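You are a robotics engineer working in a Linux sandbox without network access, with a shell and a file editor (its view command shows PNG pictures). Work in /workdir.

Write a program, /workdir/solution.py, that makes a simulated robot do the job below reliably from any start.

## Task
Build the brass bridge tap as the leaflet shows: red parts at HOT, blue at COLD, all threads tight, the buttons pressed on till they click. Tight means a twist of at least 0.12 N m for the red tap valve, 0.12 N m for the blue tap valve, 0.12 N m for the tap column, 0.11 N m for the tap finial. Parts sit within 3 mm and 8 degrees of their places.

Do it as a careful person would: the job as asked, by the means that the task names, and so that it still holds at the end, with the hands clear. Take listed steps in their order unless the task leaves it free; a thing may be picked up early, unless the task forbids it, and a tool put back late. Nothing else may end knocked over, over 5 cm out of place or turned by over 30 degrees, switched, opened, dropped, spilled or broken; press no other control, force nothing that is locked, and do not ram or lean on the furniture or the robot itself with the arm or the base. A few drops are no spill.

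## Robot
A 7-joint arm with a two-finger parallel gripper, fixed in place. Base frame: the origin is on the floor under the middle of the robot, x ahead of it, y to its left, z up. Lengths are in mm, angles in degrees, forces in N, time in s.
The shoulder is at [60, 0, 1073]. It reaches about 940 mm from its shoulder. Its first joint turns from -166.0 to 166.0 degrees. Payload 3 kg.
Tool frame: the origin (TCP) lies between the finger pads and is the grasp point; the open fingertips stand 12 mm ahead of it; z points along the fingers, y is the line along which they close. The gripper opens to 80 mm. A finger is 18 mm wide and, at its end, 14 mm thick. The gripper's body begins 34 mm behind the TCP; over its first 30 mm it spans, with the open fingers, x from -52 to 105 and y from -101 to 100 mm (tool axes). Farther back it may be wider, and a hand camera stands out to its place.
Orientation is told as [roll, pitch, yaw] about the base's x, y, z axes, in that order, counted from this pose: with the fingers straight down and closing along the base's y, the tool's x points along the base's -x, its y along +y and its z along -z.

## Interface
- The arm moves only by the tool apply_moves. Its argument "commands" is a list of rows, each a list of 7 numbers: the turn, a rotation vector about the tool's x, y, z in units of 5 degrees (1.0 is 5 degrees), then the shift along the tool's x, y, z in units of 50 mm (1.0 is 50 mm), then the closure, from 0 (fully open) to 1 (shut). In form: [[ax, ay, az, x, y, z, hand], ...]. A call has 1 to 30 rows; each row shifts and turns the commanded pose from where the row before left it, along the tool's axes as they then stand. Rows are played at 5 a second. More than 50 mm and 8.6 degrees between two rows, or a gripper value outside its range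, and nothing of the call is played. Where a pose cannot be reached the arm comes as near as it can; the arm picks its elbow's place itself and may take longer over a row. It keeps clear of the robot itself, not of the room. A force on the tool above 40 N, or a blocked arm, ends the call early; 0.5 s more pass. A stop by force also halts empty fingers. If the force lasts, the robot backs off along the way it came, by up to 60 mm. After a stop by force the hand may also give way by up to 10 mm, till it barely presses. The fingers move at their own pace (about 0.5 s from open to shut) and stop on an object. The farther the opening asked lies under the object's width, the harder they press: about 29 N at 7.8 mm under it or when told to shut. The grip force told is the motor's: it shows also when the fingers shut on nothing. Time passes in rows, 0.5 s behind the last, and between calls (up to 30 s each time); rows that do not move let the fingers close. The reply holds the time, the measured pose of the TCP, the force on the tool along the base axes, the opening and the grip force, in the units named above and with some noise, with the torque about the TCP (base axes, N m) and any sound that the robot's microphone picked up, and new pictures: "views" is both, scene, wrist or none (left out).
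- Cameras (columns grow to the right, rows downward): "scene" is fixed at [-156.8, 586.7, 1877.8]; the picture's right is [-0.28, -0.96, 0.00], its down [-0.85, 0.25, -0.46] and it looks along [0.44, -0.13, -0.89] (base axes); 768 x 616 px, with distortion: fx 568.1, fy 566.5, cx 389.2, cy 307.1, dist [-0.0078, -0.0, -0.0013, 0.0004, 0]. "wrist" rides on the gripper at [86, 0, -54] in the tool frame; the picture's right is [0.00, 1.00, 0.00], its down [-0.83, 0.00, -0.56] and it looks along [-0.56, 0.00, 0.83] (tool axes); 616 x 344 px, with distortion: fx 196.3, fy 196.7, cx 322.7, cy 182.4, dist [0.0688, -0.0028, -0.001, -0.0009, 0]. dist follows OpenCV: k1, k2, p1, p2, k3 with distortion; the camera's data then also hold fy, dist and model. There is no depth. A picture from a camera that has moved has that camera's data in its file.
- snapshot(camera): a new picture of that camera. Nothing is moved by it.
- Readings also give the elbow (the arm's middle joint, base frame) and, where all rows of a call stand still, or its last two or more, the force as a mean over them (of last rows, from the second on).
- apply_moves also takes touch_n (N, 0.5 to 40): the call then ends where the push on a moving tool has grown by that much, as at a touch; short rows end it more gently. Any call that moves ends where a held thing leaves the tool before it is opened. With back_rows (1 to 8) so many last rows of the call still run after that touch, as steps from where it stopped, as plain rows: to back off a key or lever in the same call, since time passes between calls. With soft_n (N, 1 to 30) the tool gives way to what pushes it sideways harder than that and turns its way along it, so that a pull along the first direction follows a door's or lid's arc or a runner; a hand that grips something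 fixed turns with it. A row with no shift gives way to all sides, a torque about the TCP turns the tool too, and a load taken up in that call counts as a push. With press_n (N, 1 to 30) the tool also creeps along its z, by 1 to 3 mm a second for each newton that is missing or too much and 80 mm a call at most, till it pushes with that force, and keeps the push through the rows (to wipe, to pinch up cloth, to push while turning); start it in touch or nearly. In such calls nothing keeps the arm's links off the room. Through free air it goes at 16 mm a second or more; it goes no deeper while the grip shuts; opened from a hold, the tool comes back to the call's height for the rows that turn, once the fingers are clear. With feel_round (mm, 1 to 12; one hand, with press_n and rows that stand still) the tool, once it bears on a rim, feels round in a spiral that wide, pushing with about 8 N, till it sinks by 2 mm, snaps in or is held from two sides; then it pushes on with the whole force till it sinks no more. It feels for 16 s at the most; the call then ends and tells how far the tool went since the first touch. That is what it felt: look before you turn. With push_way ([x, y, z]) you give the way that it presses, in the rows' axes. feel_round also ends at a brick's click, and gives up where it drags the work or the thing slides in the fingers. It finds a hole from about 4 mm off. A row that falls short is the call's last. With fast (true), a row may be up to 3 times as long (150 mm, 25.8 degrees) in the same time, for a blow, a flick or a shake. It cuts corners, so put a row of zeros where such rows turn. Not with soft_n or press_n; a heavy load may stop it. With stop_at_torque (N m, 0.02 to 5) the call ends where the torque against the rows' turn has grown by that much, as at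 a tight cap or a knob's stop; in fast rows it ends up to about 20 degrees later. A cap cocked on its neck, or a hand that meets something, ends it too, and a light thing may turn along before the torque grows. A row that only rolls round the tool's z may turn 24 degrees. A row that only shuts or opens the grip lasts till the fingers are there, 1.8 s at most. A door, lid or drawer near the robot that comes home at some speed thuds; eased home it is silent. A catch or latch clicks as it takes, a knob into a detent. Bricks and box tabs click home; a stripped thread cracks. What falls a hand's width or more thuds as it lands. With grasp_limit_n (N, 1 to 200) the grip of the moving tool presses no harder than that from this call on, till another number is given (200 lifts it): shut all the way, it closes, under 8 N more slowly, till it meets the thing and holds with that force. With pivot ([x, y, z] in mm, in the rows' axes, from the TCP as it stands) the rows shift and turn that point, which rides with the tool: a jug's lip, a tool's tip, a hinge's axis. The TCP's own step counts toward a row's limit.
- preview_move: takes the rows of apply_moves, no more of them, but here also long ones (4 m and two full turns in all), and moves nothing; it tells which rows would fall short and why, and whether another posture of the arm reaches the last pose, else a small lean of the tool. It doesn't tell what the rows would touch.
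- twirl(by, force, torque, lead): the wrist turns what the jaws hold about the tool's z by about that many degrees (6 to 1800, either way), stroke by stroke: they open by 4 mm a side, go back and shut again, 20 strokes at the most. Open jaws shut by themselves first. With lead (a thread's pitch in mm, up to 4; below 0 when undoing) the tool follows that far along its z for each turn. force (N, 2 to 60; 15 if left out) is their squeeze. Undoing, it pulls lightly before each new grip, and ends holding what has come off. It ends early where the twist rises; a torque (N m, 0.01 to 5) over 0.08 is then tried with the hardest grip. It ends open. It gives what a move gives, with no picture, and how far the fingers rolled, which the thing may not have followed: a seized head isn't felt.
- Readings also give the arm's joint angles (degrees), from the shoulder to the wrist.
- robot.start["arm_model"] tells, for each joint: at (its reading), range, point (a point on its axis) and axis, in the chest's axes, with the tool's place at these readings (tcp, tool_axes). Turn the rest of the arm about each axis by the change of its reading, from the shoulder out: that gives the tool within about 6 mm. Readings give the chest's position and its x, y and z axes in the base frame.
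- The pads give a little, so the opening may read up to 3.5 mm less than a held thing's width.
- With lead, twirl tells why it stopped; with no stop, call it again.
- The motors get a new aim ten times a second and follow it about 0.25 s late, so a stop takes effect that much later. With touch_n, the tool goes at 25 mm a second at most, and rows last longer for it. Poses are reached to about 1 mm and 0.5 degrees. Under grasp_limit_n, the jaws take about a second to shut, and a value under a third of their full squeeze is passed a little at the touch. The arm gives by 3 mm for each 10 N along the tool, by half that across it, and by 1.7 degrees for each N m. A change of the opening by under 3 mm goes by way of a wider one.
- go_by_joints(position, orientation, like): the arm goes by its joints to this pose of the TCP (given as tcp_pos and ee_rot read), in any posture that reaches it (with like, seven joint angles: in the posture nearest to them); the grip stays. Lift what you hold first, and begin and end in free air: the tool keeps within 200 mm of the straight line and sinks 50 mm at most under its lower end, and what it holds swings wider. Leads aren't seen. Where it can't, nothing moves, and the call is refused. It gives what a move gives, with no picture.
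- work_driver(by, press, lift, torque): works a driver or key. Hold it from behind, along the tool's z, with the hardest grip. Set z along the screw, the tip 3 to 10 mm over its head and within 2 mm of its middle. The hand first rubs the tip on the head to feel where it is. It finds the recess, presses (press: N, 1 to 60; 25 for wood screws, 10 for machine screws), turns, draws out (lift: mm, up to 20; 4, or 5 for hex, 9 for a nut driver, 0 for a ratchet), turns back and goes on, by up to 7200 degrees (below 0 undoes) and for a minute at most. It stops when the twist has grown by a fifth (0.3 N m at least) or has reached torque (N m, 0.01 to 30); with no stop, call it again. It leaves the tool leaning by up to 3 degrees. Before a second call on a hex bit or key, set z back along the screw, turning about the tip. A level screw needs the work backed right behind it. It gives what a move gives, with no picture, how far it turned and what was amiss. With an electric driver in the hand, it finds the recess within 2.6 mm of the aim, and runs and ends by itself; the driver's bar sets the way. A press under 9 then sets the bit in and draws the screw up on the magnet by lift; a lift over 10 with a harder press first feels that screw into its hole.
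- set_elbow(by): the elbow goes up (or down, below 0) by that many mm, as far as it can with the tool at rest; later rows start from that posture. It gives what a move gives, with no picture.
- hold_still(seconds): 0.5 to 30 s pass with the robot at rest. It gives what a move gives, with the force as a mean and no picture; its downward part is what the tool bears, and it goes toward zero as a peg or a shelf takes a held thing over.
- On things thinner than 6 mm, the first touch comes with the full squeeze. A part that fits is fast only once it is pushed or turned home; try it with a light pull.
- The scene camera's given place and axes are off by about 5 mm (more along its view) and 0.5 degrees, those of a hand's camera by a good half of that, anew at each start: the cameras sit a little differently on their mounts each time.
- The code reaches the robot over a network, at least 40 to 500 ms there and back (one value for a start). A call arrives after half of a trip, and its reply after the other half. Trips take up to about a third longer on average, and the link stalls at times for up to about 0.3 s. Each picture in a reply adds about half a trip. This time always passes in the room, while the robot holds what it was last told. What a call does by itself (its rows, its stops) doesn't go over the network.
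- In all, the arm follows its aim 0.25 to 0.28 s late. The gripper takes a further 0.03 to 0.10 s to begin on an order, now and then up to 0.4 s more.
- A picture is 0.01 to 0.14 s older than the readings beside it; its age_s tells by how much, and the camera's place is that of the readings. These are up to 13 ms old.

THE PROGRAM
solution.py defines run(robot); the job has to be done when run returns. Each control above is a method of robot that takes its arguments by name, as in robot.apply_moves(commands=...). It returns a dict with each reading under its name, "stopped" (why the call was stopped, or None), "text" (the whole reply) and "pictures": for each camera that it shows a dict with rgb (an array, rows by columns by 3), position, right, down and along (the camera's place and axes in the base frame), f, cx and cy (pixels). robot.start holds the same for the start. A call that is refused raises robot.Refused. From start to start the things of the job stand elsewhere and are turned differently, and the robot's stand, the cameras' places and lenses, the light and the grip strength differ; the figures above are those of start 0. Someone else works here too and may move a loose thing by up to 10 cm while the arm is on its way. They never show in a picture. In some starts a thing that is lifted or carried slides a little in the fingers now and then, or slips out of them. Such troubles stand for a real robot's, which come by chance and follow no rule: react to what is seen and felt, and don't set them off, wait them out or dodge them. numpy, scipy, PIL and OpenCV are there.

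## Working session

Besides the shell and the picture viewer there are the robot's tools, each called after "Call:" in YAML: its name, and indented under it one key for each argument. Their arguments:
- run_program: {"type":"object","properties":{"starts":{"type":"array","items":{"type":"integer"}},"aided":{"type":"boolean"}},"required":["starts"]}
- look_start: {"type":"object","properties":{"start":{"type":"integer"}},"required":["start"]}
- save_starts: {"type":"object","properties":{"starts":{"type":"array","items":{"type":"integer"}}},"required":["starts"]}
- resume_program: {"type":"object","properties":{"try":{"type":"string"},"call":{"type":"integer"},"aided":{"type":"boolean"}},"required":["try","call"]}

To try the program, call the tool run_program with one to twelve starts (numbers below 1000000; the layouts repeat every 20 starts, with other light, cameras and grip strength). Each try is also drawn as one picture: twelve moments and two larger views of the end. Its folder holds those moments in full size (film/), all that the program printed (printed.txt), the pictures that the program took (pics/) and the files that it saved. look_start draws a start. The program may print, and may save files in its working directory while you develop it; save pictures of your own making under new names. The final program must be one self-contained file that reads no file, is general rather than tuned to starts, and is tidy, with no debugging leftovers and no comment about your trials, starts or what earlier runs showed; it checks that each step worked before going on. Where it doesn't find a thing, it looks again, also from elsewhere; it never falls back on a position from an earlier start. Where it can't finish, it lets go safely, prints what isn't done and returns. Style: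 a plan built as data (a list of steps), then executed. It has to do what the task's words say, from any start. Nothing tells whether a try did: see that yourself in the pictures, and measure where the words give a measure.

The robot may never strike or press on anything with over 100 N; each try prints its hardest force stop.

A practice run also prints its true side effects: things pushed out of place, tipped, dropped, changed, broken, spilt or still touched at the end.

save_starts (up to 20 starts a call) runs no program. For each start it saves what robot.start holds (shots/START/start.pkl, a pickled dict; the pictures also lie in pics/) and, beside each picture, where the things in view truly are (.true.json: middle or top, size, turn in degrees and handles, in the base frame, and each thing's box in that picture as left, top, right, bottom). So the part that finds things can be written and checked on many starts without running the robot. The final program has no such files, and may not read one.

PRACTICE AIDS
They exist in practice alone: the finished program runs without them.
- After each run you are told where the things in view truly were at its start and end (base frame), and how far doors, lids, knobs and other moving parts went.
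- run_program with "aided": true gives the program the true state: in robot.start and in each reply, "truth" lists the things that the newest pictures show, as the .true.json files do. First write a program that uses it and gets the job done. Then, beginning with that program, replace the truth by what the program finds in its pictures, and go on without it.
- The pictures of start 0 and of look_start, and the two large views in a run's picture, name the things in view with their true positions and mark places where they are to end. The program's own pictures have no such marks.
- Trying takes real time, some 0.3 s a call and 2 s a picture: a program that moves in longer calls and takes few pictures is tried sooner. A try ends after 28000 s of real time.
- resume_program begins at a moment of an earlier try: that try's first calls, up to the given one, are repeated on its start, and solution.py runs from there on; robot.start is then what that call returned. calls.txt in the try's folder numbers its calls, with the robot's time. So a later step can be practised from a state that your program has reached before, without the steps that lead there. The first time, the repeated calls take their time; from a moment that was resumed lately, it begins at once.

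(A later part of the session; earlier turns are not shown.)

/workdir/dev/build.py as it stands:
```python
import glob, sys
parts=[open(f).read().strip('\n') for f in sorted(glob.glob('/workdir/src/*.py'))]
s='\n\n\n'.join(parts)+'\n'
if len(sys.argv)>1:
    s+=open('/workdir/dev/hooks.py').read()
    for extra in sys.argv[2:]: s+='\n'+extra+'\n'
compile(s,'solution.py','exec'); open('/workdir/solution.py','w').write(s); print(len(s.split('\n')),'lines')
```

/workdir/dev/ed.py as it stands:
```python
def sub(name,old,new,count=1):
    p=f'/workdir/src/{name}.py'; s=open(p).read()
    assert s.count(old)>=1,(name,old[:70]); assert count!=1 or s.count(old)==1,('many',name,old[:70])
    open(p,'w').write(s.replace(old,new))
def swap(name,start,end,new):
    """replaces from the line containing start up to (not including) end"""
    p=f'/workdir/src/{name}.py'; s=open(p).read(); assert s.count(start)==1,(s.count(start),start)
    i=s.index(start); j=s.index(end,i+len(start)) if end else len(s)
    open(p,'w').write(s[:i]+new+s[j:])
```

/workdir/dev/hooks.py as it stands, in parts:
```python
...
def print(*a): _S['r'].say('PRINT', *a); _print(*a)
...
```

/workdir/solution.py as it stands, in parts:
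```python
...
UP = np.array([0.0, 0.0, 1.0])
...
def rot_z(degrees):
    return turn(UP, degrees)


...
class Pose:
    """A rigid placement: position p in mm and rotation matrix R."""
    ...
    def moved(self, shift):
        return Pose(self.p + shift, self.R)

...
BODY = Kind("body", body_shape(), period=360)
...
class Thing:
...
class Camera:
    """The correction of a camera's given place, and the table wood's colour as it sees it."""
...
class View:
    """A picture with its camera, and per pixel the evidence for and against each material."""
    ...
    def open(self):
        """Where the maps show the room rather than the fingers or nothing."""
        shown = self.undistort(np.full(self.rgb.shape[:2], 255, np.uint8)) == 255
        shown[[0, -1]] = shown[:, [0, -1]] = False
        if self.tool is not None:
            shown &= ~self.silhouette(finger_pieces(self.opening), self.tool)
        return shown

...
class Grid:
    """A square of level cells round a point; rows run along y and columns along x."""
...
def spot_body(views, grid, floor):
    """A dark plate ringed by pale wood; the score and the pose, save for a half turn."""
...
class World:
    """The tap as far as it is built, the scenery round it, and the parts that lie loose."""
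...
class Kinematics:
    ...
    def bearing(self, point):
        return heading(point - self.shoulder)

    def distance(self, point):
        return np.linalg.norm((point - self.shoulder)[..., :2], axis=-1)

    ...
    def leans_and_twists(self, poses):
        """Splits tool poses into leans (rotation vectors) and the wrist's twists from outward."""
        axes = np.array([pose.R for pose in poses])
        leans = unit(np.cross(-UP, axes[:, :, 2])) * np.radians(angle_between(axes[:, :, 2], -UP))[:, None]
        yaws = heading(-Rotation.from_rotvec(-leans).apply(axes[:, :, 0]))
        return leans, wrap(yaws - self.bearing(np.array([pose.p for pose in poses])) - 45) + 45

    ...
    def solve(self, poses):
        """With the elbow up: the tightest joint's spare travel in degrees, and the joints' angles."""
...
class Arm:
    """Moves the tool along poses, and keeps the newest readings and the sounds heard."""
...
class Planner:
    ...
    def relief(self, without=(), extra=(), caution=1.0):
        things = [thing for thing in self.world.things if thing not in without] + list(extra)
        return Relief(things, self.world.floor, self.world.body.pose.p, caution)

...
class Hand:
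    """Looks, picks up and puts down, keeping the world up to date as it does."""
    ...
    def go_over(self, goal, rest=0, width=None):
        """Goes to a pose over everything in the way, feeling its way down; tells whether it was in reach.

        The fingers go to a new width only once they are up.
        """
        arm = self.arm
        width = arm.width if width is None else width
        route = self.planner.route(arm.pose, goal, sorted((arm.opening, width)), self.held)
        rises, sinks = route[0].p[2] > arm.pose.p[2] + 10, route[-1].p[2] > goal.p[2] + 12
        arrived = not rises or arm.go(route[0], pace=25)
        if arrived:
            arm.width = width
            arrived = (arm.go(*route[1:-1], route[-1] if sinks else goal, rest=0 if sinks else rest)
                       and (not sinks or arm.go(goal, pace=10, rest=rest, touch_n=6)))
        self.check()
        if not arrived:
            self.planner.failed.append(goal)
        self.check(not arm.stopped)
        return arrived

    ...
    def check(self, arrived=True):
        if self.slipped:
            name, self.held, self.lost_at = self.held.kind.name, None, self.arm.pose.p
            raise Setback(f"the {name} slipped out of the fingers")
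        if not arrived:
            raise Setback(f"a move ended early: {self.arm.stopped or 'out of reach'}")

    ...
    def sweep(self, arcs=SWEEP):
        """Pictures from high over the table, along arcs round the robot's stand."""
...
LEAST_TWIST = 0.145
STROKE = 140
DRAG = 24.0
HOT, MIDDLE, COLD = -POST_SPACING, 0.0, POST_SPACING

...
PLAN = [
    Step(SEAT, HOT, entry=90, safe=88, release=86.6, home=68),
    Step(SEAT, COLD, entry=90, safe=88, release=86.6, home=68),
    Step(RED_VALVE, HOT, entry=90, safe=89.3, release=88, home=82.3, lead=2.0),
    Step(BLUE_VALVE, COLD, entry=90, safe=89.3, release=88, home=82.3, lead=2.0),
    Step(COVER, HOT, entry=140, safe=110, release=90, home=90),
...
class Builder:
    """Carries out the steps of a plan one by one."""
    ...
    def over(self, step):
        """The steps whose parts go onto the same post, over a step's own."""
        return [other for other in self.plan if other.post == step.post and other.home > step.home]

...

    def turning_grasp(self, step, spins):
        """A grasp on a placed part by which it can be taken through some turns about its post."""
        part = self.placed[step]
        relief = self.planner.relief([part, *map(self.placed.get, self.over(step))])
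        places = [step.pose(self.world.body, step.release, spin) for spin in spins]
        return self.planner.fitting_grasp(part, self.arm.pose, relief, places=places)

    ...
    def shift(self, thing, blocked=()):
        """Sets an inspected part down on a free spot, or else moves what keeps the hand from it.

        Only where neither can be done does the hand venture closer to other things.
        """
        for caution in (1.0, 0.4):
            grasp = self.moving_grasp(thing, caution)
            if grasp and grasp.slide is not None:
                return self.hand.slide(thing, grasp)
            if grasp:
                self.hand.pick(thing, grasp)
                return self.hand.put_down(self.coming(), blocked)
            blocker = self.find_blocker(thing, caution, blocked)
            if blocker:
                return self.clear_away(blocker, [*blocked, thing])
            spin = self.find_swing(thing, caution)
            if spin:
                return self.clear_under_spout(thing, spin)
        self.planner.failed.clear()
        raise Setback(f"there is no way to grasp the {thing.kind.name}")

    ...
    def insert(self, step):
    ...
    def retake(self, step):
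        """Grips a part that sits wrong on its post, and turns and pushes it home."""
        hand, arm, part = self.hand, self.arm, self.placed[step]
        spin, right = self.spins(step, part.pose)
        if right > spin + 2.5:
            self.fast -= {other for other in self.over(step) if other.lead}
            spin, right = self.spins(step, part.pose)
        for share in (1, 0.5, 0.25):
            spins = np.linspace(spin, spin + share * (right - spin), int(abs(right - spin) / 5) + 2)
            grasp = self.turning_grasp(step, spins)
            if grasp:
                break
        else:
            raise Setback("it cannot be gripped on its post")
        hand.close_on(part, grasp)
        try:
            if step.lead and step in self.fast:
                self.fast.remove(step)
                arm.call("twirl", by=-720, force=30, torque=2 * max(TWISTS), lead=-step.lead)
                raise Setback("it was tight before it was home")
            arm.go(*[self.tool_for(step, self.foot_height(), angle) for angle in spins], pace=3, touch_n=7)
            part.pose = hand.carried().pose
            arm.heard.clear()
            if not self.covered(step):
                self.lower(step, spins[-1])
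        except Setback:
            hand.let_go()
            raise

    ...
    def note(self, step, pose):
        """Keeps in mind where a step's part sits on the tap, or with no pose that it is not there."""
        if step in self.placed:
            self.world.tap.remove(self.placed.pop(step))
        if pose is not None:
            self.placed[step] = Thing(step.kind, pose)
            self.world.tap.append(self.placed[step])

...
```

```bash
cd /workdir; cat runs/033_start141/calls.txt; ls runs/033_start141/pics; uniq -c runs/033_start132/printed.txt | cut -c1-150; grep -n "def spot_body" -A32 solution.py; grep -n "def face_labels" -A14 solution.py
```

```text
1 0.2 s snapshot
2 1.7 s apply_moves
3 4.2 s apply_moves
4 5.2 s apply_moves
5 5.5 s snapshot
6 7.0 s apply_moves
7 8.1 s apply_moves
8 9.1 s apply_moves
9 9.3 s snapshot
10 10.9 s apply_moves
11 12.0 s apply_moves
12 13.0 s apply_moves
000_scene.json
000_scene.png
000_wrist.json
000_wrist.png
001_scene.json
001_scene.png
006_scene.json
006_scene.png
010_scene.json
010_scene.png
      1 column at the middle post: it cannot be lined up with its post
     64 handle at COLD: it cannot be gripped on its post
      1 Not done: handle at COLD
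995:def spot_body(views, grid, floor):
996-    """A dark plate ringed by pale wood; the score and the pose, save for a half turn."""
997-    layers, _ = grid.mosaic(views, floor + BASE_SIZE[2], lambda view: view.evidence[[WALNUT]] / 100)
998-    plate = lambda x, y: (outside(x, y, *BASE_SIZE[:2]) < 0) - 1.0 * (np.abs(outside(x, y, *BASE_SIZE[:2]) - 22) < 14)
999-    walnut = np.where(layers[0] == 0, 0.15, (layers[0] + 0.6) / 1.6).astype(np.float32)
1000-    score, place, yaw = match_pattern(grid, [walnut], [plate], 190, range(0, 180, 5))
1001-    return score, Pose((*place, floor), rot_z(yaw))
1002-
1003-
1004-def face_labels(pose, views):
1005-    """The body's pose or its half turn, whichever has the red and the blue label in their places."""
1006-    patch = np.array(list(itertools.product(range(-24, 25, 4), range(-8, 9, 4), [0])))
1007-
1008-    def labels(candidate):
1009-        return sum(np.maximum(view.evidence[colour].ravel()[view.cells(candidate.to_world(patch + place))], 0).sum()
1010-                   for colour, place in LABEL_PLACES.items() for view in views)
1011-    return max(pose, pose @ Pose(R=rot_z(180)), key=labels)
1012-
1013-
1014-def spot_leaflet(views, grid, floor, robot_place):
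1015-    """Its lower edge is a strip of paper with wood in front of it and beside it."""
1016-    layers, _ = grid.mosaic(views, floor + 3, lambda view: view.evidence[[WHITE, WOOD]] / 100)
1017-    paper = lambda x, y: 1.5 * (outside(x, y - 15, LEAFLET_WIDTH, 30) < 0)
1018-    wood = lambda x, y: (1.0 * (outside(x, y + 12, LEAFLET_WIDTH, 24) < 0)
1019-                         + 4.0 * (outside(np.abs(x) - LEAFLET_WIDTH / 2 - 22, y, 40, 16) < 0) - paper(x, y))
1020-    away = round(heading(vec(*grid.place(grid.count / 2, grid.count / 2), 0) - robot_place)) - 90
1021-    score, place, yaw = match_pattern(grid, layers, [paper, wood], 260, range(away - 60, away + 61, 3))
1022-    return score, Pose((*place, floor), rot_z(yaw))
1023-
1024-
1025-def spot_board(views, grid, floor, size):
1026-    """A board's top is lighter than the shadow along its foot."""
1027-    def rims(view):
1004:def face_labels(pose, views):
1005-    """The body's pose or its half turn, whichever has the red and the blue label in their places."""
1006-    patch = np.array(list(itertools.product(range(-24, 25, 4), range(-8, 9, 4), [0])))
1007-
1008-    def labels(candidate):
1009-        return sum(np.maximum(view.evidence[colour].ravel()[view.cells(candidate.to_world(patch + place))], 0).sum()
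1010-                   for colour, place in LABEL_PLACES.items() for view in views)
1011-    return max(pose, pose @ Pose(R=rot_z(180)), key=labels)
1012-
1013-
1014-def spot_leaflet(views, grid, floor, robot_place):
1015-    """Its lower edge is a strip of paper with wood in front of it and beside it."""
1016-    layers, _ = grid.mosaic(views, floor + 3, lambda view: view.evidence[[WHITE, WOOD]] / 100)
1017-    paper = lambda x, y: 1.5 * (outside(x, y - 15, LEAFLET_WIDTH, 30) < 0)
1018-    wood = lambda x, y: (1.0 * (outside(x, y + 12, LEAFLET_WIDTH, 24) < 0)
```

View /workdir/runs/033_start141/film.png

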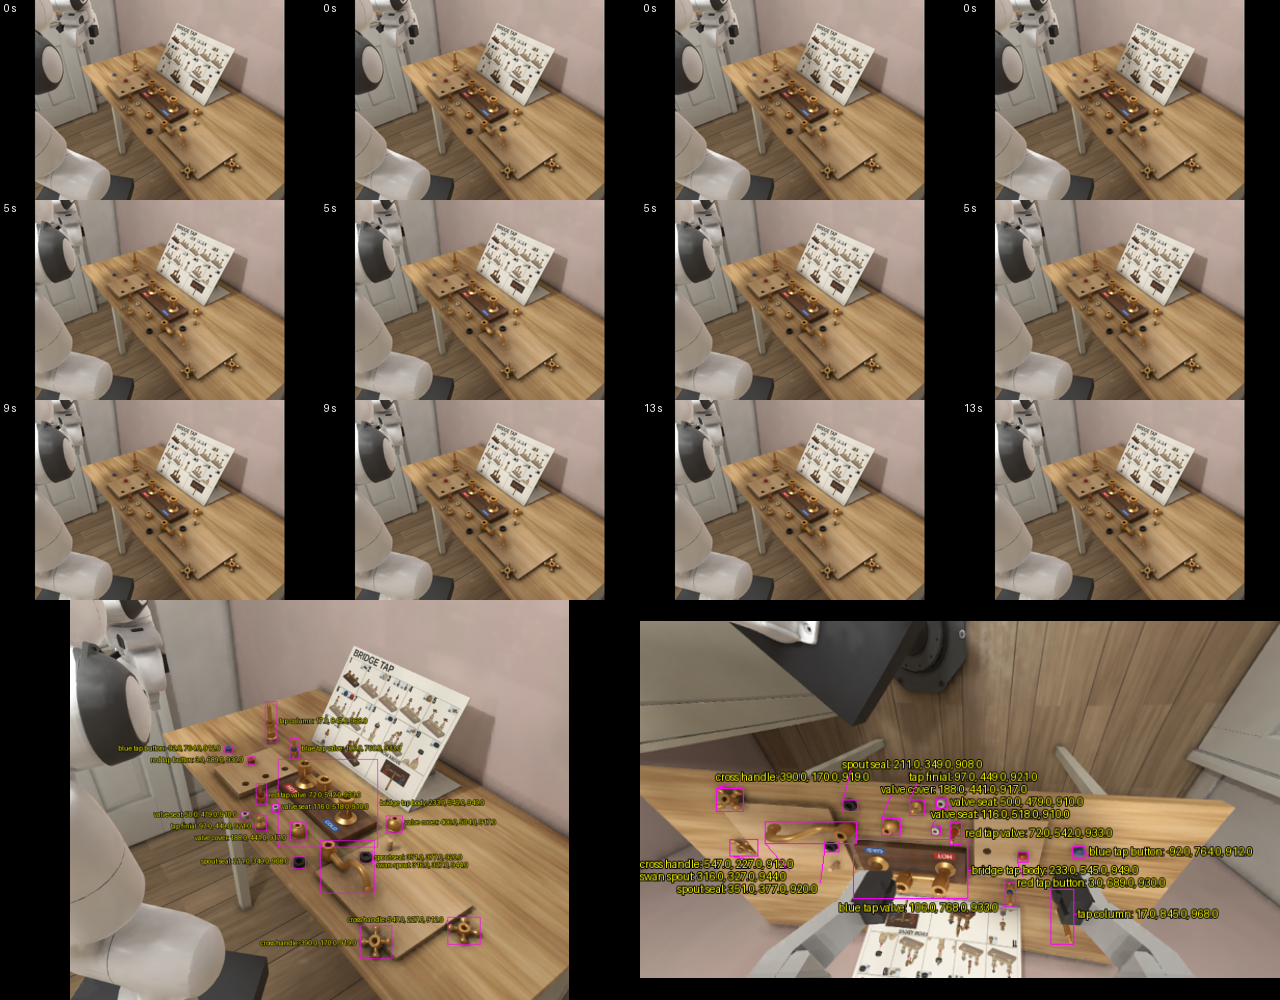

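Call:
save_starts:
  starts: [141]

```text
shots/141: start.pkl, pics/000_scene.true.json, pics/000_wrist.true.json
```

```bash
cd /workdir; cat > tmp/n11.py <<'E'
import sys,pickle,glob; sys.path.insert(0,'/workdir')
from solution import *
np.set_printoptions(suppress=True,linewidth=200)
class R: Refused=KeyError
def first(s,show):
    r=R(); r.start=s; arm=Arm(r); k=arm.kinematics
    sc,pose=spot_body([View(s['pictures']['scene'],Camera())],Grid(k.shoulder,900,5.0),900)
    W=World(Thing(BODY,pose)); h=Hand(arm,W); z0=arm.pose.p[2]; arm.pose=arm.pose.moved(max(1185-z0,0)*UP); goals=[]
    h.look_from=lambda p,within=0: goals.append(p); h.sweep()
    route=h.planner.route(arm.pose,goals[0],(80,80)); tw=k.leans_and_twists(route)[1]
    print(round(sc,2),pose.p.round(),'start',round(k.distance(arm.pose.p)),round(k.bearing(arm.pose.p)),round(z0),s['ee_rot'],'tw',round(tw[0]),s['joint angles'],'goal bearing',round(k.bearing(goals[0].p)),'sh',k.shoulder.round())
    if show:
        for p,t,j in list(zip(route,tw,k.solve(route)[1]))[::5]: print('  ',p.p.round(),round(k.distance(p.p)),round(k.bearing(p.p)),round(t),j.round())
first(pickle.load(open('shots/141/start.pkl','rb')),1)
for f in ('shots/1','runs/027_start81','runs/021_start61','runs/031_start90','runs/031_start36'): first(pickle.load(open(f+'/start.pkl','rb')),0)
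E
python tmp/n11.py
```

```text
0.25 [225. 525. 900.] start 478 104 1229 [0.0, 0.0, 0.0] tw -104 [75.9, -16.5, 24.3, 111.5, 6.8, 83.7, 98.5] goal bearing 123 sh [  60.   -0. 1073.]
   [ -58.  463. 1229.] 478 104 -104 [104. -15.   0. 112.  -0.  83. 104.]
   [ -74.  462. 1225.] 481 106 -95 [106. -13.   0. 110.  -0.  85.  95.]
   [ -89.  461. 1221.] 484 108 -85 [108. -12.   0. 109.  -1.  86.  86.]
   [-105.  460. 1216.] 488 110 -76 [110. -10.   0. 107.  -1.  87.  76.]
   [-121.  458. 1212.] 493 112 -66 [112.  -8.   0. 106.  -1.  89.  67.]
   [-137.  457. 1207.] 498 113 -57 [114.  -6.   0. 104.  -1.  90.  57.]
   [-152.  456. 1203.] 503 115 -47 [115.  -4.   0. 102.  -1.  92.  47.]
   [-168.  455. 1199.] 509 117 -37 [117.  -2.   0. 100.  -1.  94.  38.]
   [-184.  454. 1194.] 515 118 -27 [119.   1.   0.  98.  -1.  95.  28.]
   [-200.  453. 1190.] 522 120 -18 [120.   3.   0.  95.  -1.  97.  18.]
   [-215.  452. 1186.] 529 121 -8 [121.   6.   0.  92.  -0.  99.   8.]
0.26 [230. 535. 900.] start 427 93 1158 [0.0, 0.0, 0.0] tw -93 [66.4, -26.1, 23.0, 130.3, 10.3, 74.3, 84.3] goal bearing 122 sh [  60.    0. 1073.]
0.28 [230. 560. 900.] start 399 46 1194 [0.0, 0.0, 0.0] tw -46 [43.1, -29.1, 2.6, 129.4, 1.3, 79.6, 45.1] goal bearing 23 sh [  60.    0. 1073.]
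0.28 [235. 540. 900.] start 362 35 1180 [0.0, 0.0, 0.0] tw -35 [30.0, -36.0, 3.7, 136.6, 2.3, 79.4, 32.6] goal bearing 22 sh [  60.    0. 1073.]
0.29 [240. 590. 900.] start 491 51 1222 [0.0, 0.0, 0.0] tw -51 [49.4, -12.6, 1.8, 110.4, 0.4, 82.2, 51.1] goal bearing 23 sh [  60.    0. 1073.]
0.29 [315. 485. 900.] start 413 101 1231 [0.0, 0.0, 0.0] tw -101 [70.9, -28.9, 22.9, 121.3, 10.9, 85.7, 90.4] goal bearing 112 sh [  60.    0. 1073.]
```

View /workdir/runs/033_start141/pics/006_scene.png

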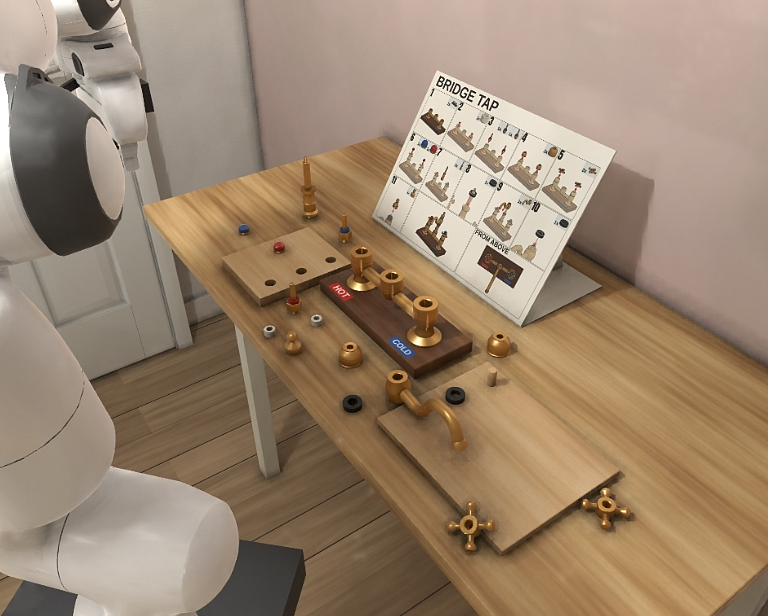

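```bash
cd /workdir; cat > tmp/e12.py <<'E'
import sys; sys.path.insert(0,'/workdir/dev')
from ed import *
sub('i_hand','''            self.planner.failed.append(goal)
        self.check(not arm.stopped)
''','''            self.planner.failed.append(goal)
        self.check(not arm.stopped or "near the robot's body" in arm.stopped)
''')
sub('k_job','''    def turning_grasp(self, step, spins):''','''    def turning_grasp(self, step, spins, caution=1.0):''')
sub('k_job','''relief([part, *map(self.placed.get, self.over(step))])''','''relief([part, *map(self.placed.get, self.over(step))], caution=caution)''')
sub('k_job','''        for share in (1, 0.5, 0.25):''','''        for caution, share in itertools.product(CAUTIONS, (1, 0.5, 0.25)):''')
sub('k_job','''grasp = self.turning_grasp(step, spins)''','''grasp = self.turning_grasp(step, spins, caution)''')
sub('k_job','''for caution in (1.0, 0.4):''','''for caution in CAUTIONS:''')
sub('k_job','''STROKE = 140
''','''STROKE = 140
CAUTIONS = (1.0, 0.4)
''')
E
python tmp/e12.py && python dev/build.py && awk 'length>120' solution.py; cat > tmp/n12.py <<'E'
import sys,pickle; sys.path.insert(0,'/workdir')
from solution import *
class R: Refused=KeyError
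r=R(); r.start=pickle.load(open('shots/12/start.pkl','rb')); arm=Arm(r); W=World(Thing(BODY,Pose((299,537,904),rot_z(-42)))); b=Builder(Hand(arm,W),PLAN)
for s in PLAN: b.note(s,s.pose(W.body,s.home))
for s in PLAN[6:8]:
    for a in (-20,-8,8,20):
        b.note(s,s.pose(W.body,s.home,a)); print(s,a,[bool(b.turning_grasp(s,np.linspace(a,0,3),c)) for c in CAUTIONS])
E
OMP_NUM_THREADS=1 timeout 40 python tmp/n12.py
```

```text
2739 lines
handle at HOT -20 [False, True]
handle at HOT -8 [False, True]
handle at HOT 8 [False, False]
handle at HOT 20 [False, False]
handle at COLD -20 [True, True]
handle at COLD -8 [True, True]
handle at COLD 8 [False, False]
handle at COLD 20 [False, True]
```

```bash
cd /workdir; cp src_033/k_job.py src/k_job.py && python dev/build.py && diff tmp/solution_033.py solution.py; cp solution.py tmp/solution_034.py
```

```text
2738 lines
1927c1927
<         self.check(not arm.stopped)
---
>         self.check(not arm.stopped or "near the robot's body" in arm.stopped)
```

Call:
run_program:
  starts: [141,144,145,146,147,148,149,150,151,152,153]

```text
start 141: the program ran to its end; ended at 1354 s after 498 calls; force stops 0; side effects: none; picture: runs/035_start141/film.png
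truly, at the start (base frame, mm): bridge tap body middle [233.0, 545.0, 949.0], turned -45.0 degrees; valve seat middle [50.0, 479.0, 910.0], turned -176.0 degrees; valve cover middle [188.0, 441.0, 917.0], turned 126.0 degrees; cross handle middle [390.0, 170.0, 919.0], turned 95.0 degrees; valve seat middle [116.0, 518.0, 910.0], turned 2.0 degrees; valve cover middle [406.0, 504.0, 917.0], turned 180.0 degrees; cross handle middle [547.0, 227.0, 912.0], turned -5.0 degrees; spout seal middle [211.0, 349.0, 908.0], turned -131.0 degrees; swan spout middle [316.0, 327.0, 944.0], turned 42.0 degrees; spout seal middle [351.0, 377.0, 920.0], turned -93.0 degrees; red tap valve middle [72.0, 542.0, 933.0], turned 65.0 degrees; red tap button middle [3.0, 689.0, 930.0], turned 44.0 degrees; blue tap valve middle [106.0, 768.0, 933.0], turned 160.0 degrees; blue tap button middle [-92.0, 764.0, 912.0], turned -60.0 degrees; tap column middle [17.0, 845.0, 968.0], turned -66.0 degrees; tap finial middle [97.0, 449.0, 921.0], turned -86.0 degrees
truly, at the end (base frame, mm): bridge tap body middle [232.0, 543.0, 949.0], turned -45.0 degrees; valve cover middle [293.0, 484.0, 1007.0], turned 129.0 degrees; cross handle middle [292.0, 483.0, 1029.0], turned 136.0 degrees; valve cover middle [172.0, 604.0, 1007.0], turned -121.0 degrees; cross handle middle [172.0, 603.0, 1029.0], turned 45.0 degrees; spout seal middle [232.0, 544.0, 1100.0], turned -115.0 degrees; swan spout middle [183.0, 495.0, 1093.0], turned -45.0 degrees; spout seal middle [232.0, 544.0, 1054.0], turned 3.0 degrees; red tap button middle [172.0, 603.0, 1045.0], turned 9.0 degrees; blue tap button middle [292.0, 483.0, 1045.0], turned -95.0 degrees; tap column middle [232.0, 543.0, 1050.0], turned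 -36.0 degrees; tap finial middle [232.0, 543.0, 1122.0], turned 143.0 degrees; parts board middle [410.0, 304.0, 924.0], turned -45.0 degrees; leaflet middle [356.0, 777.0, 1037.0], turned -45.0 degrees
The tap is built.

start 144: the program ran to its end; ended at 1163 s after 504 calls; force stops 0; side effects: none; picture: runs/035_start144/film.png
truly, at the start (base frame, mm): bridge tap body middle [358.0, 534.0, 949.0], turned -53.0 degrees; valve seat middle [217.0, 532.0, 910.0], turned -140.0 degrees; valve cover middle [655.0, 421.0, 917.0], turned -95.0 degrees; cross handle middle [260.0, 451.0, 912.0], turned 47.0 degrees; valve seat middle [339.0, 754.0, 910.0], turned 40.0 degrees; valve cover middle [499.0, 320.0, 929.0], turned -125.0 degrees; cross handle middle [492.0, 221.0, 924.0], turned -2.0 degrees; spout seal middle [693.0, 272.0, 917.0], turned 84.0 degrees; swan spout middle [573.0, 355.0, 948.0], turned 51.0 degrees; spout seal middle [329.0, 358.0, 908.0], turned -90.0 degrees; red tap valve middle [297.0, 789.0, 933.0], turned 81.0 degrees; red tap button middle [131.0, 735.0, 930.0], turned -41.0 degrees; blue tap valve middle [486.0, 613.0, 933.0], turned -44.0 degrees; blue tap button middle [111.0, 654.0, 930.0], turned -175.0 degrees; tap column middle [20.0, 724.0, 968.0], turned -106.0 degrees; tap finial middle [209.0, 486.0, 921.0], turned -41.0 degrees
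truly, at the end (base frame, mm): bridge tap body middle [358.0, 534.0, 949.0], turned -53.0 degrees; valve cover middle [307.0, 602.0, 1007.0], turned -131.0 degrees; cross handle middle [307.0, 602.0, 1029.0], turned 37.0 degrees; valve cover middle [408.0, 466.0, 1007.0], turned -87.0 degrees; cross handle middle [409.0, 466.0, 1029.0], turned 37.0 degrees; spout seal middle [359.0, 534.0, 1100.0], turned 51.0 degrees; swan spout middle [303.0, 493.0, 1093.0], turned -53.0 degrees; spout seal middle [358.0, 534.0, 1054.0], turned -128.0 degrees; red tap button middle [307.0, 602.0, 1045.0], turned -18.0 degrees; blue tap button middle [409.0, 466.0, 1045.0], turned -147.0 degrees; tap column middle [358.0, 534.0, 1050.0], turned -4.0 degrees; tap finial middle [358.0, 534.0, 1122.0], turned 29.0 degrees; parts board middle [540.0, 292.0, 924.0], turned -38.0 degrees; leaflet middle [546.0, 752.0, 1037.0], turned -45.0 degrees
The tap is built.

start 145: the program ran to its end; ended at 1223 s after 496 calls; force stops 0; side effects: none; picture: runs/035_start145/film.png
truly, at the start (base frame, mm): bridge tap body middle [584.0, 185.0, 949.0], turned -39.0 degrees; valve seat middle [239.0, 322.0, 910.0], turned -53.0 degrees; valve cover middle [511.0, -33.0, 917.0], turned -134.0 degrees; cross handle middle [708.0, -18.0, 924.0], turned -126.0 degrees; valve seat middle [411.0, 347.0, 928.0], turned 70.0 degrees; valve cover middle [793.0, -263.0, 917.0], turned 34.0 degrees; cross handle middle [705.0, -228.0, 916.0], turned 56.0 degrees; spout seal middle [392.0, 82.0, 908.0], turned 156.0 degrees; swan spout middle [823.0, 34.0, 929.0], turned 27.0 degrees; spout seal middle [786.0, -171.0, 920.0], turned -124.0 degrees; red tap valve middle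 [442.0, 121.0, 933.0], turned 125.0 degrees; red tap button middle [450.0, 289.0, 914.0], turned -134.0 degrees; blue tap valve middle [395.0, 496.0, 933.0], turned -169.0 degrees; blue tap button middle [316.0, 298.0, 930.0], turned 78.0 degrees; tap column middle [354.0, 180.0, 968.0], turned -5.0 degrees; tap finial middle [200.0, 351.0, 921.0], turned -114.0 degrees
truly, at the end (base frame, mm): bridge tap body middle [583.0, 185.0, 949.0], turned -39.0 degrees; valve cover middle [517.0, 239.0, 1007.0], turned -58.0 degrees; cross handle middle [517.0, 238.0, 1029.0], turned -39.0 degrees; valve cover middle [649.0, 131.0, 1007.0], turned 12.0 degrees; cross handle middle [649.0, 132.0, 1029.0], turned 141.0 degrees; spout seal middle [583.0, 185.0, 1054.0], turned -117.0 degrees; swan spout middle [540.0, 131.0, 1093.0], turned -39.0 degrees; spout seal middle [584.0, 185.0, 1100.0], turned -177.0 degrees; red tap button middle [517.0, 238.0, 1045.0], turned 162.0 degrees; blue tap button middle [649.0, 131.0, 1045.0], turned 24.0 degrees; tap column middle [583.0, 185.0, 1050.0], turned 93.0 degrees; tap finial middle [583.0, 185.0, 1122.0], turned -53.0 degrees; parts board middle [728.0, -85.0, 924.0], turned -45.0 degrees; leaflet middle [658.0, 382.0, 1037.0], turned -43.0 degrees
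cover at COLD: the cover slipped out of the fingers
The tap is built.

start 146: the program ran to its end; ended at 1244 s after 462 calls; force stops 0; side effects: none; picture: runs/035_start146/film.png
truly, at the start (base frame, mm): bridge tap body middle [414.0, 584.0, 949.0], turned -64.0 degrees; valve seat middle [283.0, 643.0, 910.0], turned 135.0 degrees; valve cover middle [317.0, 384.0, 917.0], turned 96.0 degrees; cross handle middle [363.0, 279.0, 912.0], turned 94.0 degrees; valve seat middle [86.0, 581.0, 910.0], turned -160.0 degrees; valve cover middle [657.0, 394.0, 917.0], turned 30.0 degrees; cross handle middle [542.0, 153.0, 924.0], turned -3.0 degrees; spout seal middle [701.0, 159.0, 908.0], turned -108.0 degrees; swan spout middle [579.0, 350.0, 948.0], turned 47.0 degrees; spout seal middle [513.0, 258.0, 920.0], turned -144.0 degrees; red tap valve middle [340.0, 468.0, 933.0], turned 167.0 degrees; red tap button middle [129.0, 849.0, 912.0], turned -178.0 degrees; blue tap valve middle [268.0, 763.0, 933.0], turned -71.0 degrees; blue tap button middle [100.0, 793.0, 912.0], turned 148.0 degrees; tap column middle [116.0, 539.0, 968.0], turned -167.0 degrees; tap finial middle [270.0, 474.0, 921.0], turned -77.0 degrees
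truly, at the end (base frame, mm): bridge tap body middle [414.0, 584.0, 949.0], turned -64.0 degrees; valve cover middle [377.0, 660.0, 1007.0], turned 148.0 degrees; cross handle middle [451.0, 508.0, 1029.0], turned 115.0 degrees; valve cover middle [451.0, 507.0, 1007.0], turned 85.0 degrees; cross handle middle [376.0, 660.0, 1029.0], turned 26.0 degrees; spout seal middle [414.0, 584.0, 1054.0], turned -156.0 degrees; swan spout middle [353.0, 552.0, 1093.0], turned -63.0 degrees; spout seal middle [414.0, 584.0, 1100.0], turned 153.0 degrees; red tap button middle [377.0, 660.0, 1045.0], turned 138.0 degrees; blue tap button middle [451.0, 508.0, 1045.0], turned 48.0 degrees; tap column middle [414.0, 584.0, 1050.0], turned -143.0 degrees; tap finial middle [414.0, 584.0, 1122.0], turned -105.0 degrees; leaflet middle [516.0, 780.0, 1037.0], turned -45.0 degrees; parts block middle [163.0, 686.0, 913.0], turned -45.0 degrees
The tap is built.

start 147: the program ran to its end; ended at 1130 s after 440 calls; force stops 0; side effects: none; picture: runs/035_start147/film.png
truly, at the start (base frame, mm): bridge tap body middle [617.0, 141.0, 949.0], turned 86.0 degrees; valve seat middle [525.0, 320.0, 928.0], turned -67.0 degrees; valve cover middle [470.0, -330.0, 917.0], turned 108.0 degrees; cross handle middle [491.0, 64.0, 912.0], turned 30.0 degrees; valve seat middle [493.0, 246.0, 910.0], turned -157.0 degrees; valve cover middle [692.0, -170.0, 920.0], turned 158.0 degrees; cross handle middle [550.0, -349.0, 912.0], turned 60.0 degrees; spout seal middle [434.0, -48.0, 908.0], turned 145.0 degrees; swan spout middle [714.0, -88.0, 929.0], turned 1.0 degrees; spout seal middle [634.0, -309.0, 915.0], turned 49.0 degrees; red tap valve middle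 [609.0, 556.0, 933.0], turned -151.0 degrees; red tap button middle [617.0, 491.0, 912.0], turned 101.0 degrees; blue tap valve middle [506.0, 557.0, 933.0], turned 105.0 degrees; blue tap button middle [570.0, 336.0, 930.0], turned -12.0 degrees; tap column middle [426.0, 449.0, 968.0], turned 173.0 degrees; tap finial middle [564.0, 421.0, 939.0], turned -20.0 degrees
truly, at the end (base frame, mm): bridge tap body middle [617.0, 140.0, 949.0], turned 86.0 degrees; valve cover middle [611.0, 55.0, 1007.0], turned -147.0 degrees; cross handle middle [611.0, 56.0, 1029.0], turned -5.0 degrees; valve cover middle [623.0, 225.0, 1007.0], turned 47.0 degrees; cross handle middle [622.0, 225.0, 1029.0], turned 175.0 degrees; spout seal middle [616.0, 141.0, 1054.0], turned 105.0 degrees; swan spout middle [685.0, 136.0, 1093.0], turned 86.0 degrees; spout seal middle [616.0, 141.0, 1100.0], turned 132.0 degrees; red tap button middle [611.0, 56.0, 1045.0], turned -2.0 degrees; blue tap button middle [623.0, 225.0, 1045.0], turned -10.0 degrees; tap column middle [617.0, 140.0, 1050.0], turned -97.0 degrees; tap finial middle [617.0, 140.0, 1122.0], turned 17.0 degrees; parts block middle [563.0, 381.0, 913.0], turned -91.0 degrees; leaflet middle [857.0, 126.0, 1037.0], turned -88.0 degrees
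The tap is built.

start 148: the program ran to its end; ended at 1318 s after 581 calls; force stops 0; side effects: none; picture: runs/035_start148/film.png
truly, at the start (base frame, mm): bridge tap body middle [650.0, 270.0, 949.0], turned -90.0 degrees; valve seat middle [738.0, 357.0, 910.0], turned -8.0 degrees; valve cover middle [478.0, 332.0, 917.0], turned -60.0 degrees; cross handle middle [618.0, -19.0, 924.0], turned -83.0 degrees; valve seat middle [733.0, 454.0, 910.0], turned 20.0 degrees; valve cover middle [741.0, -149.0, 929.0], turned -22.0 degrees; cross handle middle [654.0, -135.0, 924.0], turned -23.0 degrees; spout seal middle [580.0, -154.0, 915.0], turned 85.0 degrees; swan spout middle [741.0, -20.0, 948.0], turned -5.0 degrees; spout seal middle [549.0, 297.0, 908.0], turned 161.0 degrees; red tap valve middle [582.0, 605.0, 933.0], turned -107.0 degrees; red tap button middle [654.0, 438.0, 930.0], turned 179.0 degrees; blue tap valve middle [529.0, 608.0, 933.0], turned 21.0 degrees; blue tap button middle [616.0, 504.0, 930.0], turned -9.0 degrees; tap column middle [542.0, 368.0, 968.0], turned -40.0 degrees; tap finial middle [747.0, 548.0, 921.0], turned -165.0 degrees
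truly, at the end (base frame, mm): bridge tap body middle [647.0, 269.0, 949.0], turned -90.0 degrees; valve cover middle [648.0, 184.0, 1007.0], turned -39.0 degrees; cross handle middle [647.0, 354.0, 1029.0], turned -90.0 degrees; valve cover middle [648.0, 355.0, 1007.0], turned -57.0 degrees; cross handle middle [648.0, 185.0, 1029.0], turned 0.0 degrees; spout seal middle [648.0, 269.0, 1100.0], turned -174.0 degrees; swan spout middle [579.0, 269.0, 1093.0], turned -90.0 degrees; spout seal middle [648.0, 269.0, 1054.0], turned 118.0 degrees; red tap button middle [647.0, 354.0, 1045.0], turned -172.0 degrees; blue tap button middle [648.0, 184.0, 1045.0], turned -44.0 degrees; tap column middle [647.0, 269.0, 1050.0], turned -56.0 degrees; tap finial middle [647.0, 269.0, 1122.0], turned 127.0 degrees; parts block middle [583.0, 497.0, 913.0], turned -89.0 degrees; leaflet middle [903.0, 304.0, 1037.0], turned -93.0 degrees
seat at HOT: the seat slipped out of the fingers
cover at HOT: the cover slipped out of the fingers
seal at the middle post: the seal slipped out of the fingers
The tap is built.

start 149: the program ran to its end; ended at 1249 s after 503 calls; force stops 0; side effects: none; picture: runs/035_start149/film.png
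truly, at the start (base frame, mm): bridge tap body middle [384.0, 531.0, 949.0], turned -42.0 degrees; valve seat middle [309.0, 740.0, 910.0], turned -85.0 degrees; valve cover middle [657.0, 312.0, 929.0], turned -49.0 degrees; cross handle middle [449.0, 319.0, 924.0], turned -41.0 degrees; valve seat middle [151.0, 607.0, 928.0], turned 45.0 degrees; valve cover middle [337.0, 347.0, 917.0], turned -131.0 degrees; cross handle middle [660.0, 166.0, 912.0], turned 40.0 degrees; spout seal middle [675.0, 435.0, 908.0], turned -123.0 degrees; swan spout middle [446.0, 622.0, 929.0], turned -130.0 degrees; spout seal middle [508.0, 370.0, 920.0], turned 1.0 degrees; red tap valve middle [267.0, 501.0, 933.0], turned -45.0 degrees; red tap button middle [113.0, 798.0, 912.0], turned -130.0 degrees; blue tap valve middle [300.0, 413.0, 933.0], turned -128.0 degrees; blue tap button middle [61.0, 680.0, 930.0], turned -108.0 degrees; tap column middle [9.0, 722.0, 968.0], turned 158.0 degrees; tap finial middle [101.0, 562.0, 921.0], turned -179.0 degrees
truly, at the end (base frame, mm): bridge tap body middle [384.0, 530.0, 949.0], turned -42.0 degrees; valve cover middle [321.0, 586.0, 1007.0], turned -83.0 degrees; cross handle middle [320.0, 586.0, 1029.0], turned -41.0 degrees; valve cover middle [447.0, 473.0, 1007.0], turned -132.0 degrees; cross handle middle [447.0, 473.0, 1029.0], turned -132.0 degrees; spout seal middle [384.0, 530.0, 1054.0], turned -53.0 degrees; swan spout middle [339.0, 477.0, 1093.0], turned -41.0 degrees; spout seal middle [384.0, 530.0, 1100.0], turned 47.0 degrees; red tap button middle [320.0, 587.0, 1045.0], turned -147.0 degrees; blue tap button middle [447.0, 473.0, 1045.0], turned 136.0 degrees; tap column middle [384.0, 530.0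, 1050.0], turned 146.0 degrees; tap finial middle [384.0, 530.0, 1122.0], turned 62.0 degrees; parts board middle [551.0, 304.0, 924.0], turned -45.0 degrees; leaflet middle [552.0, 745.0, 1037.0], turned -40.0 degrees
handle at COLD: the handle slipped out of the fingers
The tap is built.

start 150: the program ran to its end; ended at 1533 s after 610 calls; force stops 0; side effects: none; picture: runs/035_start150/film.png
truly, at the start (base frame, mm): bridge tap body middle [250.0, 585.0, 949.0], turned -53.0 degrees; valve seat middle [-45.0, 672.0, 910.0], turned 145.0 degrees; valve cover middle [163.0, 473.0, 917.0], turned -76.0 degrees; cross handle middle [378.0, 403.0, 924.0], turned 120.0 degrees; valve seat middle [128.0, 869.0, 910.0], turned 178.0 degrees; valve cover middle [417.0, 336.0, 929.0], turned -170.0 degrees; cross handle middle [535.0, 338.0, 924.0], turned 125.0 degrees; spout seal middle [390.0, 631.0, 908.0], turned 150.0 degrees; swan spout middle [537.0, 446.0, 948.0], turned 44.0 degrees; spout seal middle [347.0, 279.0, 908.0], turned 163.0 degrees; red tap valve middle [19.0, 600.0, 933.0], turned 98.0 degrees; red tap button middle [164.0, 846.0, 912.0], turned -138.0 degrees; blue tap valve middle [270.0, 748.0, 933.0], turned 50.0 degrees; blue tap button middle [75.0, 737.0, 930.0], turned -44.0 degrees; tap column middle [-50.0, 792.0, 968.0], turned 59.0 degrees; tap finial middle [97.0, 598.0, 914.0], turned 45.0 degrees
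truly, at the end (base frame, mm): bridge tap body middle [250.0, 584.0, 949.0], turned -53.0 degrees; valve cover middle [302.0, 517.0, 1007.0], turned -67.0 degrees; cross handle middle [199.0, 652.0, 1029.0], turned 128.0 degrees; valve cover middle [199.0, 652.0, 1007.0], turned 168.0 degrees; cross handle middle [302.0, 517.0, 1029.0], turned 128.0 degrees; spout seal middle [250.0, 584.0, 1100.0], turned 153.0 degrees; swan spout middle [196.0, 542.0, 1093.0], turned -52.0 degrees; spout seal middle [251.0, 584.0, 1054.0], turned -112.0 degrees; red tap button middle [199.0, 652.0, 1045.0], turned -133.0 degrees; blue tap button middle [302.0, 517.0, 1045.0], turned -16.0 degrees; tap column middle [250.0, 584.0, 1050.0], turned 124.0 degrees; tap finial middle [250.0, 584.0, 1122.0], turned -24.0 degrees; leaflet middle [549.0, 675.0, 1037.0], turned -49.0 degrees; parts block middle [56.0, 721.0, 913.0], turned -45.0 degrees
red valve at HOT: the red valve slipped out of the fingers
finial at the middle post: the finial slipped out of the fingers
The tap is built.

start 151: the program ran to its end; ended at 1272 s after 518 calls; force stops 0; side effects: none; picture: runs/035_start151/film.png
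truly, at the start (base frame, mm): bridge tap body middle [647.0, -358.0, 949.0], turned -131.0 degrees; valve seat middle [842.0, -183.0, 928.0], turned 167.0 degrees; valve cover middle [377.0, -357.0, 917.0], turned 79.0 degrees; cross handle middle [280.0, -509.0, 919.0], turned 3.0 degrees; valve seat middle [762.0, -370.0, 910.0], turned -139.0 degrees; valve cover middle [512.0, -322.0, 917.0], turned -24.0 degrees; cross handle middle [300.0, -627.0, 912.0], turned -28.0 degrees; spout seal middle [603.0, -562.0, 908.0], turned -141.0 degrees; swan spout middle [514.0, -572.0, 935.0], turned -141.0 degrees; spout seal middle [448.0, -463.0, 920.0], turned 105.0 degrees; red tap valve middle [648.0, -194.0, 933.0], turned 125.0 degrees; red tap button middle [714.0, -130.0, 930.0], turned 49.0 degrees; blue tap valve middle [942.0, -10.0, 933.0], turned -150.0 degrees; blue tap button middle [735.0, -22.0, 912.0], turned 74.0 degrees; tap column middle [550.0, -268.0, 968.0], turned 43.0 degrees; tap finial middle [896.0, -192.0, 921.0], turned -105.0 degrees
truly, at the end (base frame, mm): bridge tap body middle [647.0, -357.0, 949.0], turned -131.0 degrees; valve cover middle [703.0, -293.0, 1007.0], turned 50.0 degrees; cross handle middle [703.0, -293.0, 1029.0], turned 50.0 degrees; valve cover middle [591.0, -421.0, 1007.0], turned -65.0 degrees; cross handle middle [591.0, -421.0, 1029.0], turned -41.0 degrees; spout seal middle [647.0, -357.0, 1054.0], turned -54.0 degrees; swan spout middle [595.0, -312.0, 1093.0], turned -131.0 degrees; spout seal middle [647.0, -357.0, 1100.0], turned 146.0 degrees; red tap button middle [702.0, -293.0, 1045.0], turned 18.0 degrees; blue tap button middle [591.0, -421.0, 1045.0], turned 114.0 degrees; tap column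 middle [647.0, -357.0, 1050.0], turned 92.0 degrees; tap finial middle [647.0, -357.0, 1122.0], turned -118.0 degrees; leaflet middle [842.0, -520.0, 1037.0], turned -137.0 degrees; parts board middle [419.0, -528.0, 924.0], turned -137.0 degrees; parts block middle [792.0, -127.0, 913.0], turned -135.0 degrees
The tap is built.

start 152: the program ran to its end; ended at 1368 s after 502 calls; force stops 0; side effects: none; picture: runs/035_start152/film.png
truly, at the start (base frame, mm): bridge tap body middle [299.0, 537.0, 949.0], turned -42.0 degrees; valve seat middle [83.0, 509.0, 910.0], turned -159.0 degrees; valve cover middle [374.0, 272.0, 929.0], turned -166.0 degrees; cross handle middle [469.0, 221.0, 924.0], turned -48.0 degrees; valve seat middle [11.0, 614.0, 910.0], turned 37.0 degrees; valve cover middle [228.0, 424.0, 917.0], turned 59.0 degrees; cross handle middle [587.0, 204.0, 912.0], turned 22.0 degrees; spout seal middle [284.0, 381.0, 908.0], turned 100.0 degrees; swan spout middle [495.0, 359.0, 948.0], turned 47.0 degrees; spout seal middle [470.0, 538.0, 908.0], turned -25.0 degrees; red tap valve middle [144.0, 549.0, 933.0], turned 16.0 degrees; red tap button middle [66.0, 795.0, 912.0], turned -39.0 degrees; blue tap valve middle [395.0, 620.0, 933.0], turned 163.0 degrees; blue tap button middle [40.0, 762.0, 912.0], turned 104.0 degrees; tap column middle [-56.0, 801.0, 968.0], turned -47.0 degrees; tap finial middle [235.0, 729.0, 914.0], turned 94.0 degrees
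truly, at the end (base frame, mm): bridge tap body middle [298.0, 536.0, 949.0], turned -42.0 degrees; valve cover middle [362.0, 480.0, 1007.0], turned -123.0 degrees; cross handle middle [235.0, 592.0, 1029.0], turned 48.0 degrees; valve cover middle [235.0, 592.0, 1007.0], turned 90.0 degrees; cross handle middle [362.0, 479.0, 1029.0], turned 48.0 degrees; spout seal middle [299.0, 537.0, 1100.0], turned 34.0 degrees; swan spout middle [253.0, 485.0, 1093.0], turned -42.0 degrees; spout seal middle [298.0, 536.0, 1054.0], turned -53.0 degrees; red tap button middle [235.0, 593.0, 1045.0], turned -90.0 degrees; blue tap button middle [362.0, 480.0, 1045.0], turned -3.0 degrees; tap column middle [298.0, 536.0, 1050.0], turned 84.0 degrees; tap finial middle [298.0, 536.0, 1122.0], turned 125.0 degrees; parts board middle [458.0, 297.0, 924.0], turned -43.0 degrees; leaflet middle [469.0, 751.0, 1037.0], turned -43.0 degrees
red valve at HOT: it does not get tight
red valve at HOT: a move ended early: stopped in row 2: the force on the tool changed by as much as was asked; the commanded pose now lies on the row's line, as far along as the tool got
red valve at HOT: a move ended early: stopped in row 4: the held thing left the tool; the commanded pose is now the measured one
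The tap is built.

start 153: the program ran to its end; ended at 1273 s after 564 calls; force stops 0; side effects: none; picture: runs/035_start153/film.png
truly, at the start (base frame, mm): bridge tap body middle [650.0, 120.0, 949.0], turned -90.0 degrees; valve seat middle [561.0, 223.0, 910.0], turned 98.0 degrees; valve cover middle [510.0, 104.0, 917.0], turned -111.0 degrees; cross handle middle [523.0, -347.0, 912.0], turned 169.0 degrees; valve seat middle [725.0, 316.0, 910.0], turned -107.0 degrees; valve cover middle [763.0, -164.0, 917.0], turned 99.0 degrees; cross handle middle [673.0, -326.0, 912.0], turned 139.0 degrees; spout seal middle [486.0, -218.0, 908.0], turned 114.0 degrees; swan spout middle [752.0, 139.0, 929.0], turned -173.0 degrees; spout seal middle [739.0, -71.0, 908.0], turned -130.0 degrees; red tap valve middle [523.0, 47.0, 933.0], turned 133.0 degrees; red tap button middle [695.0, 421.0, 930.0], turned -52.0 degrees; blue tap valve middle [616.0, 512.0, 933.0], turned 64.0 degrees; blue tap button middle [611.0, 456.0, 912.0], turned -74.0 degrees; tap column middle [509.0, 187.0, 968.0], turned -104.0 degrees; tap finial middle [749.0, 397.0, 921.0], turned 83.0 degrees
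truly, at the end (base frame, mm): bridge tap body middle [649.0, 120.0, 949.0], turned -90.0 degrees; valve cover middle [650.0, 205.0, 1007.0], turned -127.0 degrees; cross handle middle [649.0, 204.0, 1029.0], turned -179.0 degrees; valve cover middle [650.0, 34.0, 1007.0], turned 14.0 degrees; cross handle middle [649.0, 35.0, 1029.0], turned 180.0 degrees; spout seal middle [649.0, 119.0, 1054.0], turned 158.0 degrees; swan spout middle [580.0, 119.0, 1093.0], turned -89.0 degrees; spout seal middle [649.0, 120.0, 1100.0], turned -177.0 degrees; red tap button middle [649.0, 205.0, 1045.0], turned -100.0 degrees; blue tap button middle [649.0, 35.0, 1045.0], turned -44.0 degrees; tap column middle [649.0, 120.0, 1050.0], turned -106.0 degrees; tap finial middle [649.0, 120.0, 1122.0], turned 24.0 degrees; parts block middle [607.0, 368.0, 913.0], turned -90.0 degrees; leaflet middle [913.0, 128.0, 1037.0], turned -89.0 degrees
blue button at COLD: the fingers closed to 14 mm on the blue button
The tap is built.
```

```bash
cd /workdir; cmp solution.py tmp/solution_034.py && echo same
```

```text
same
```

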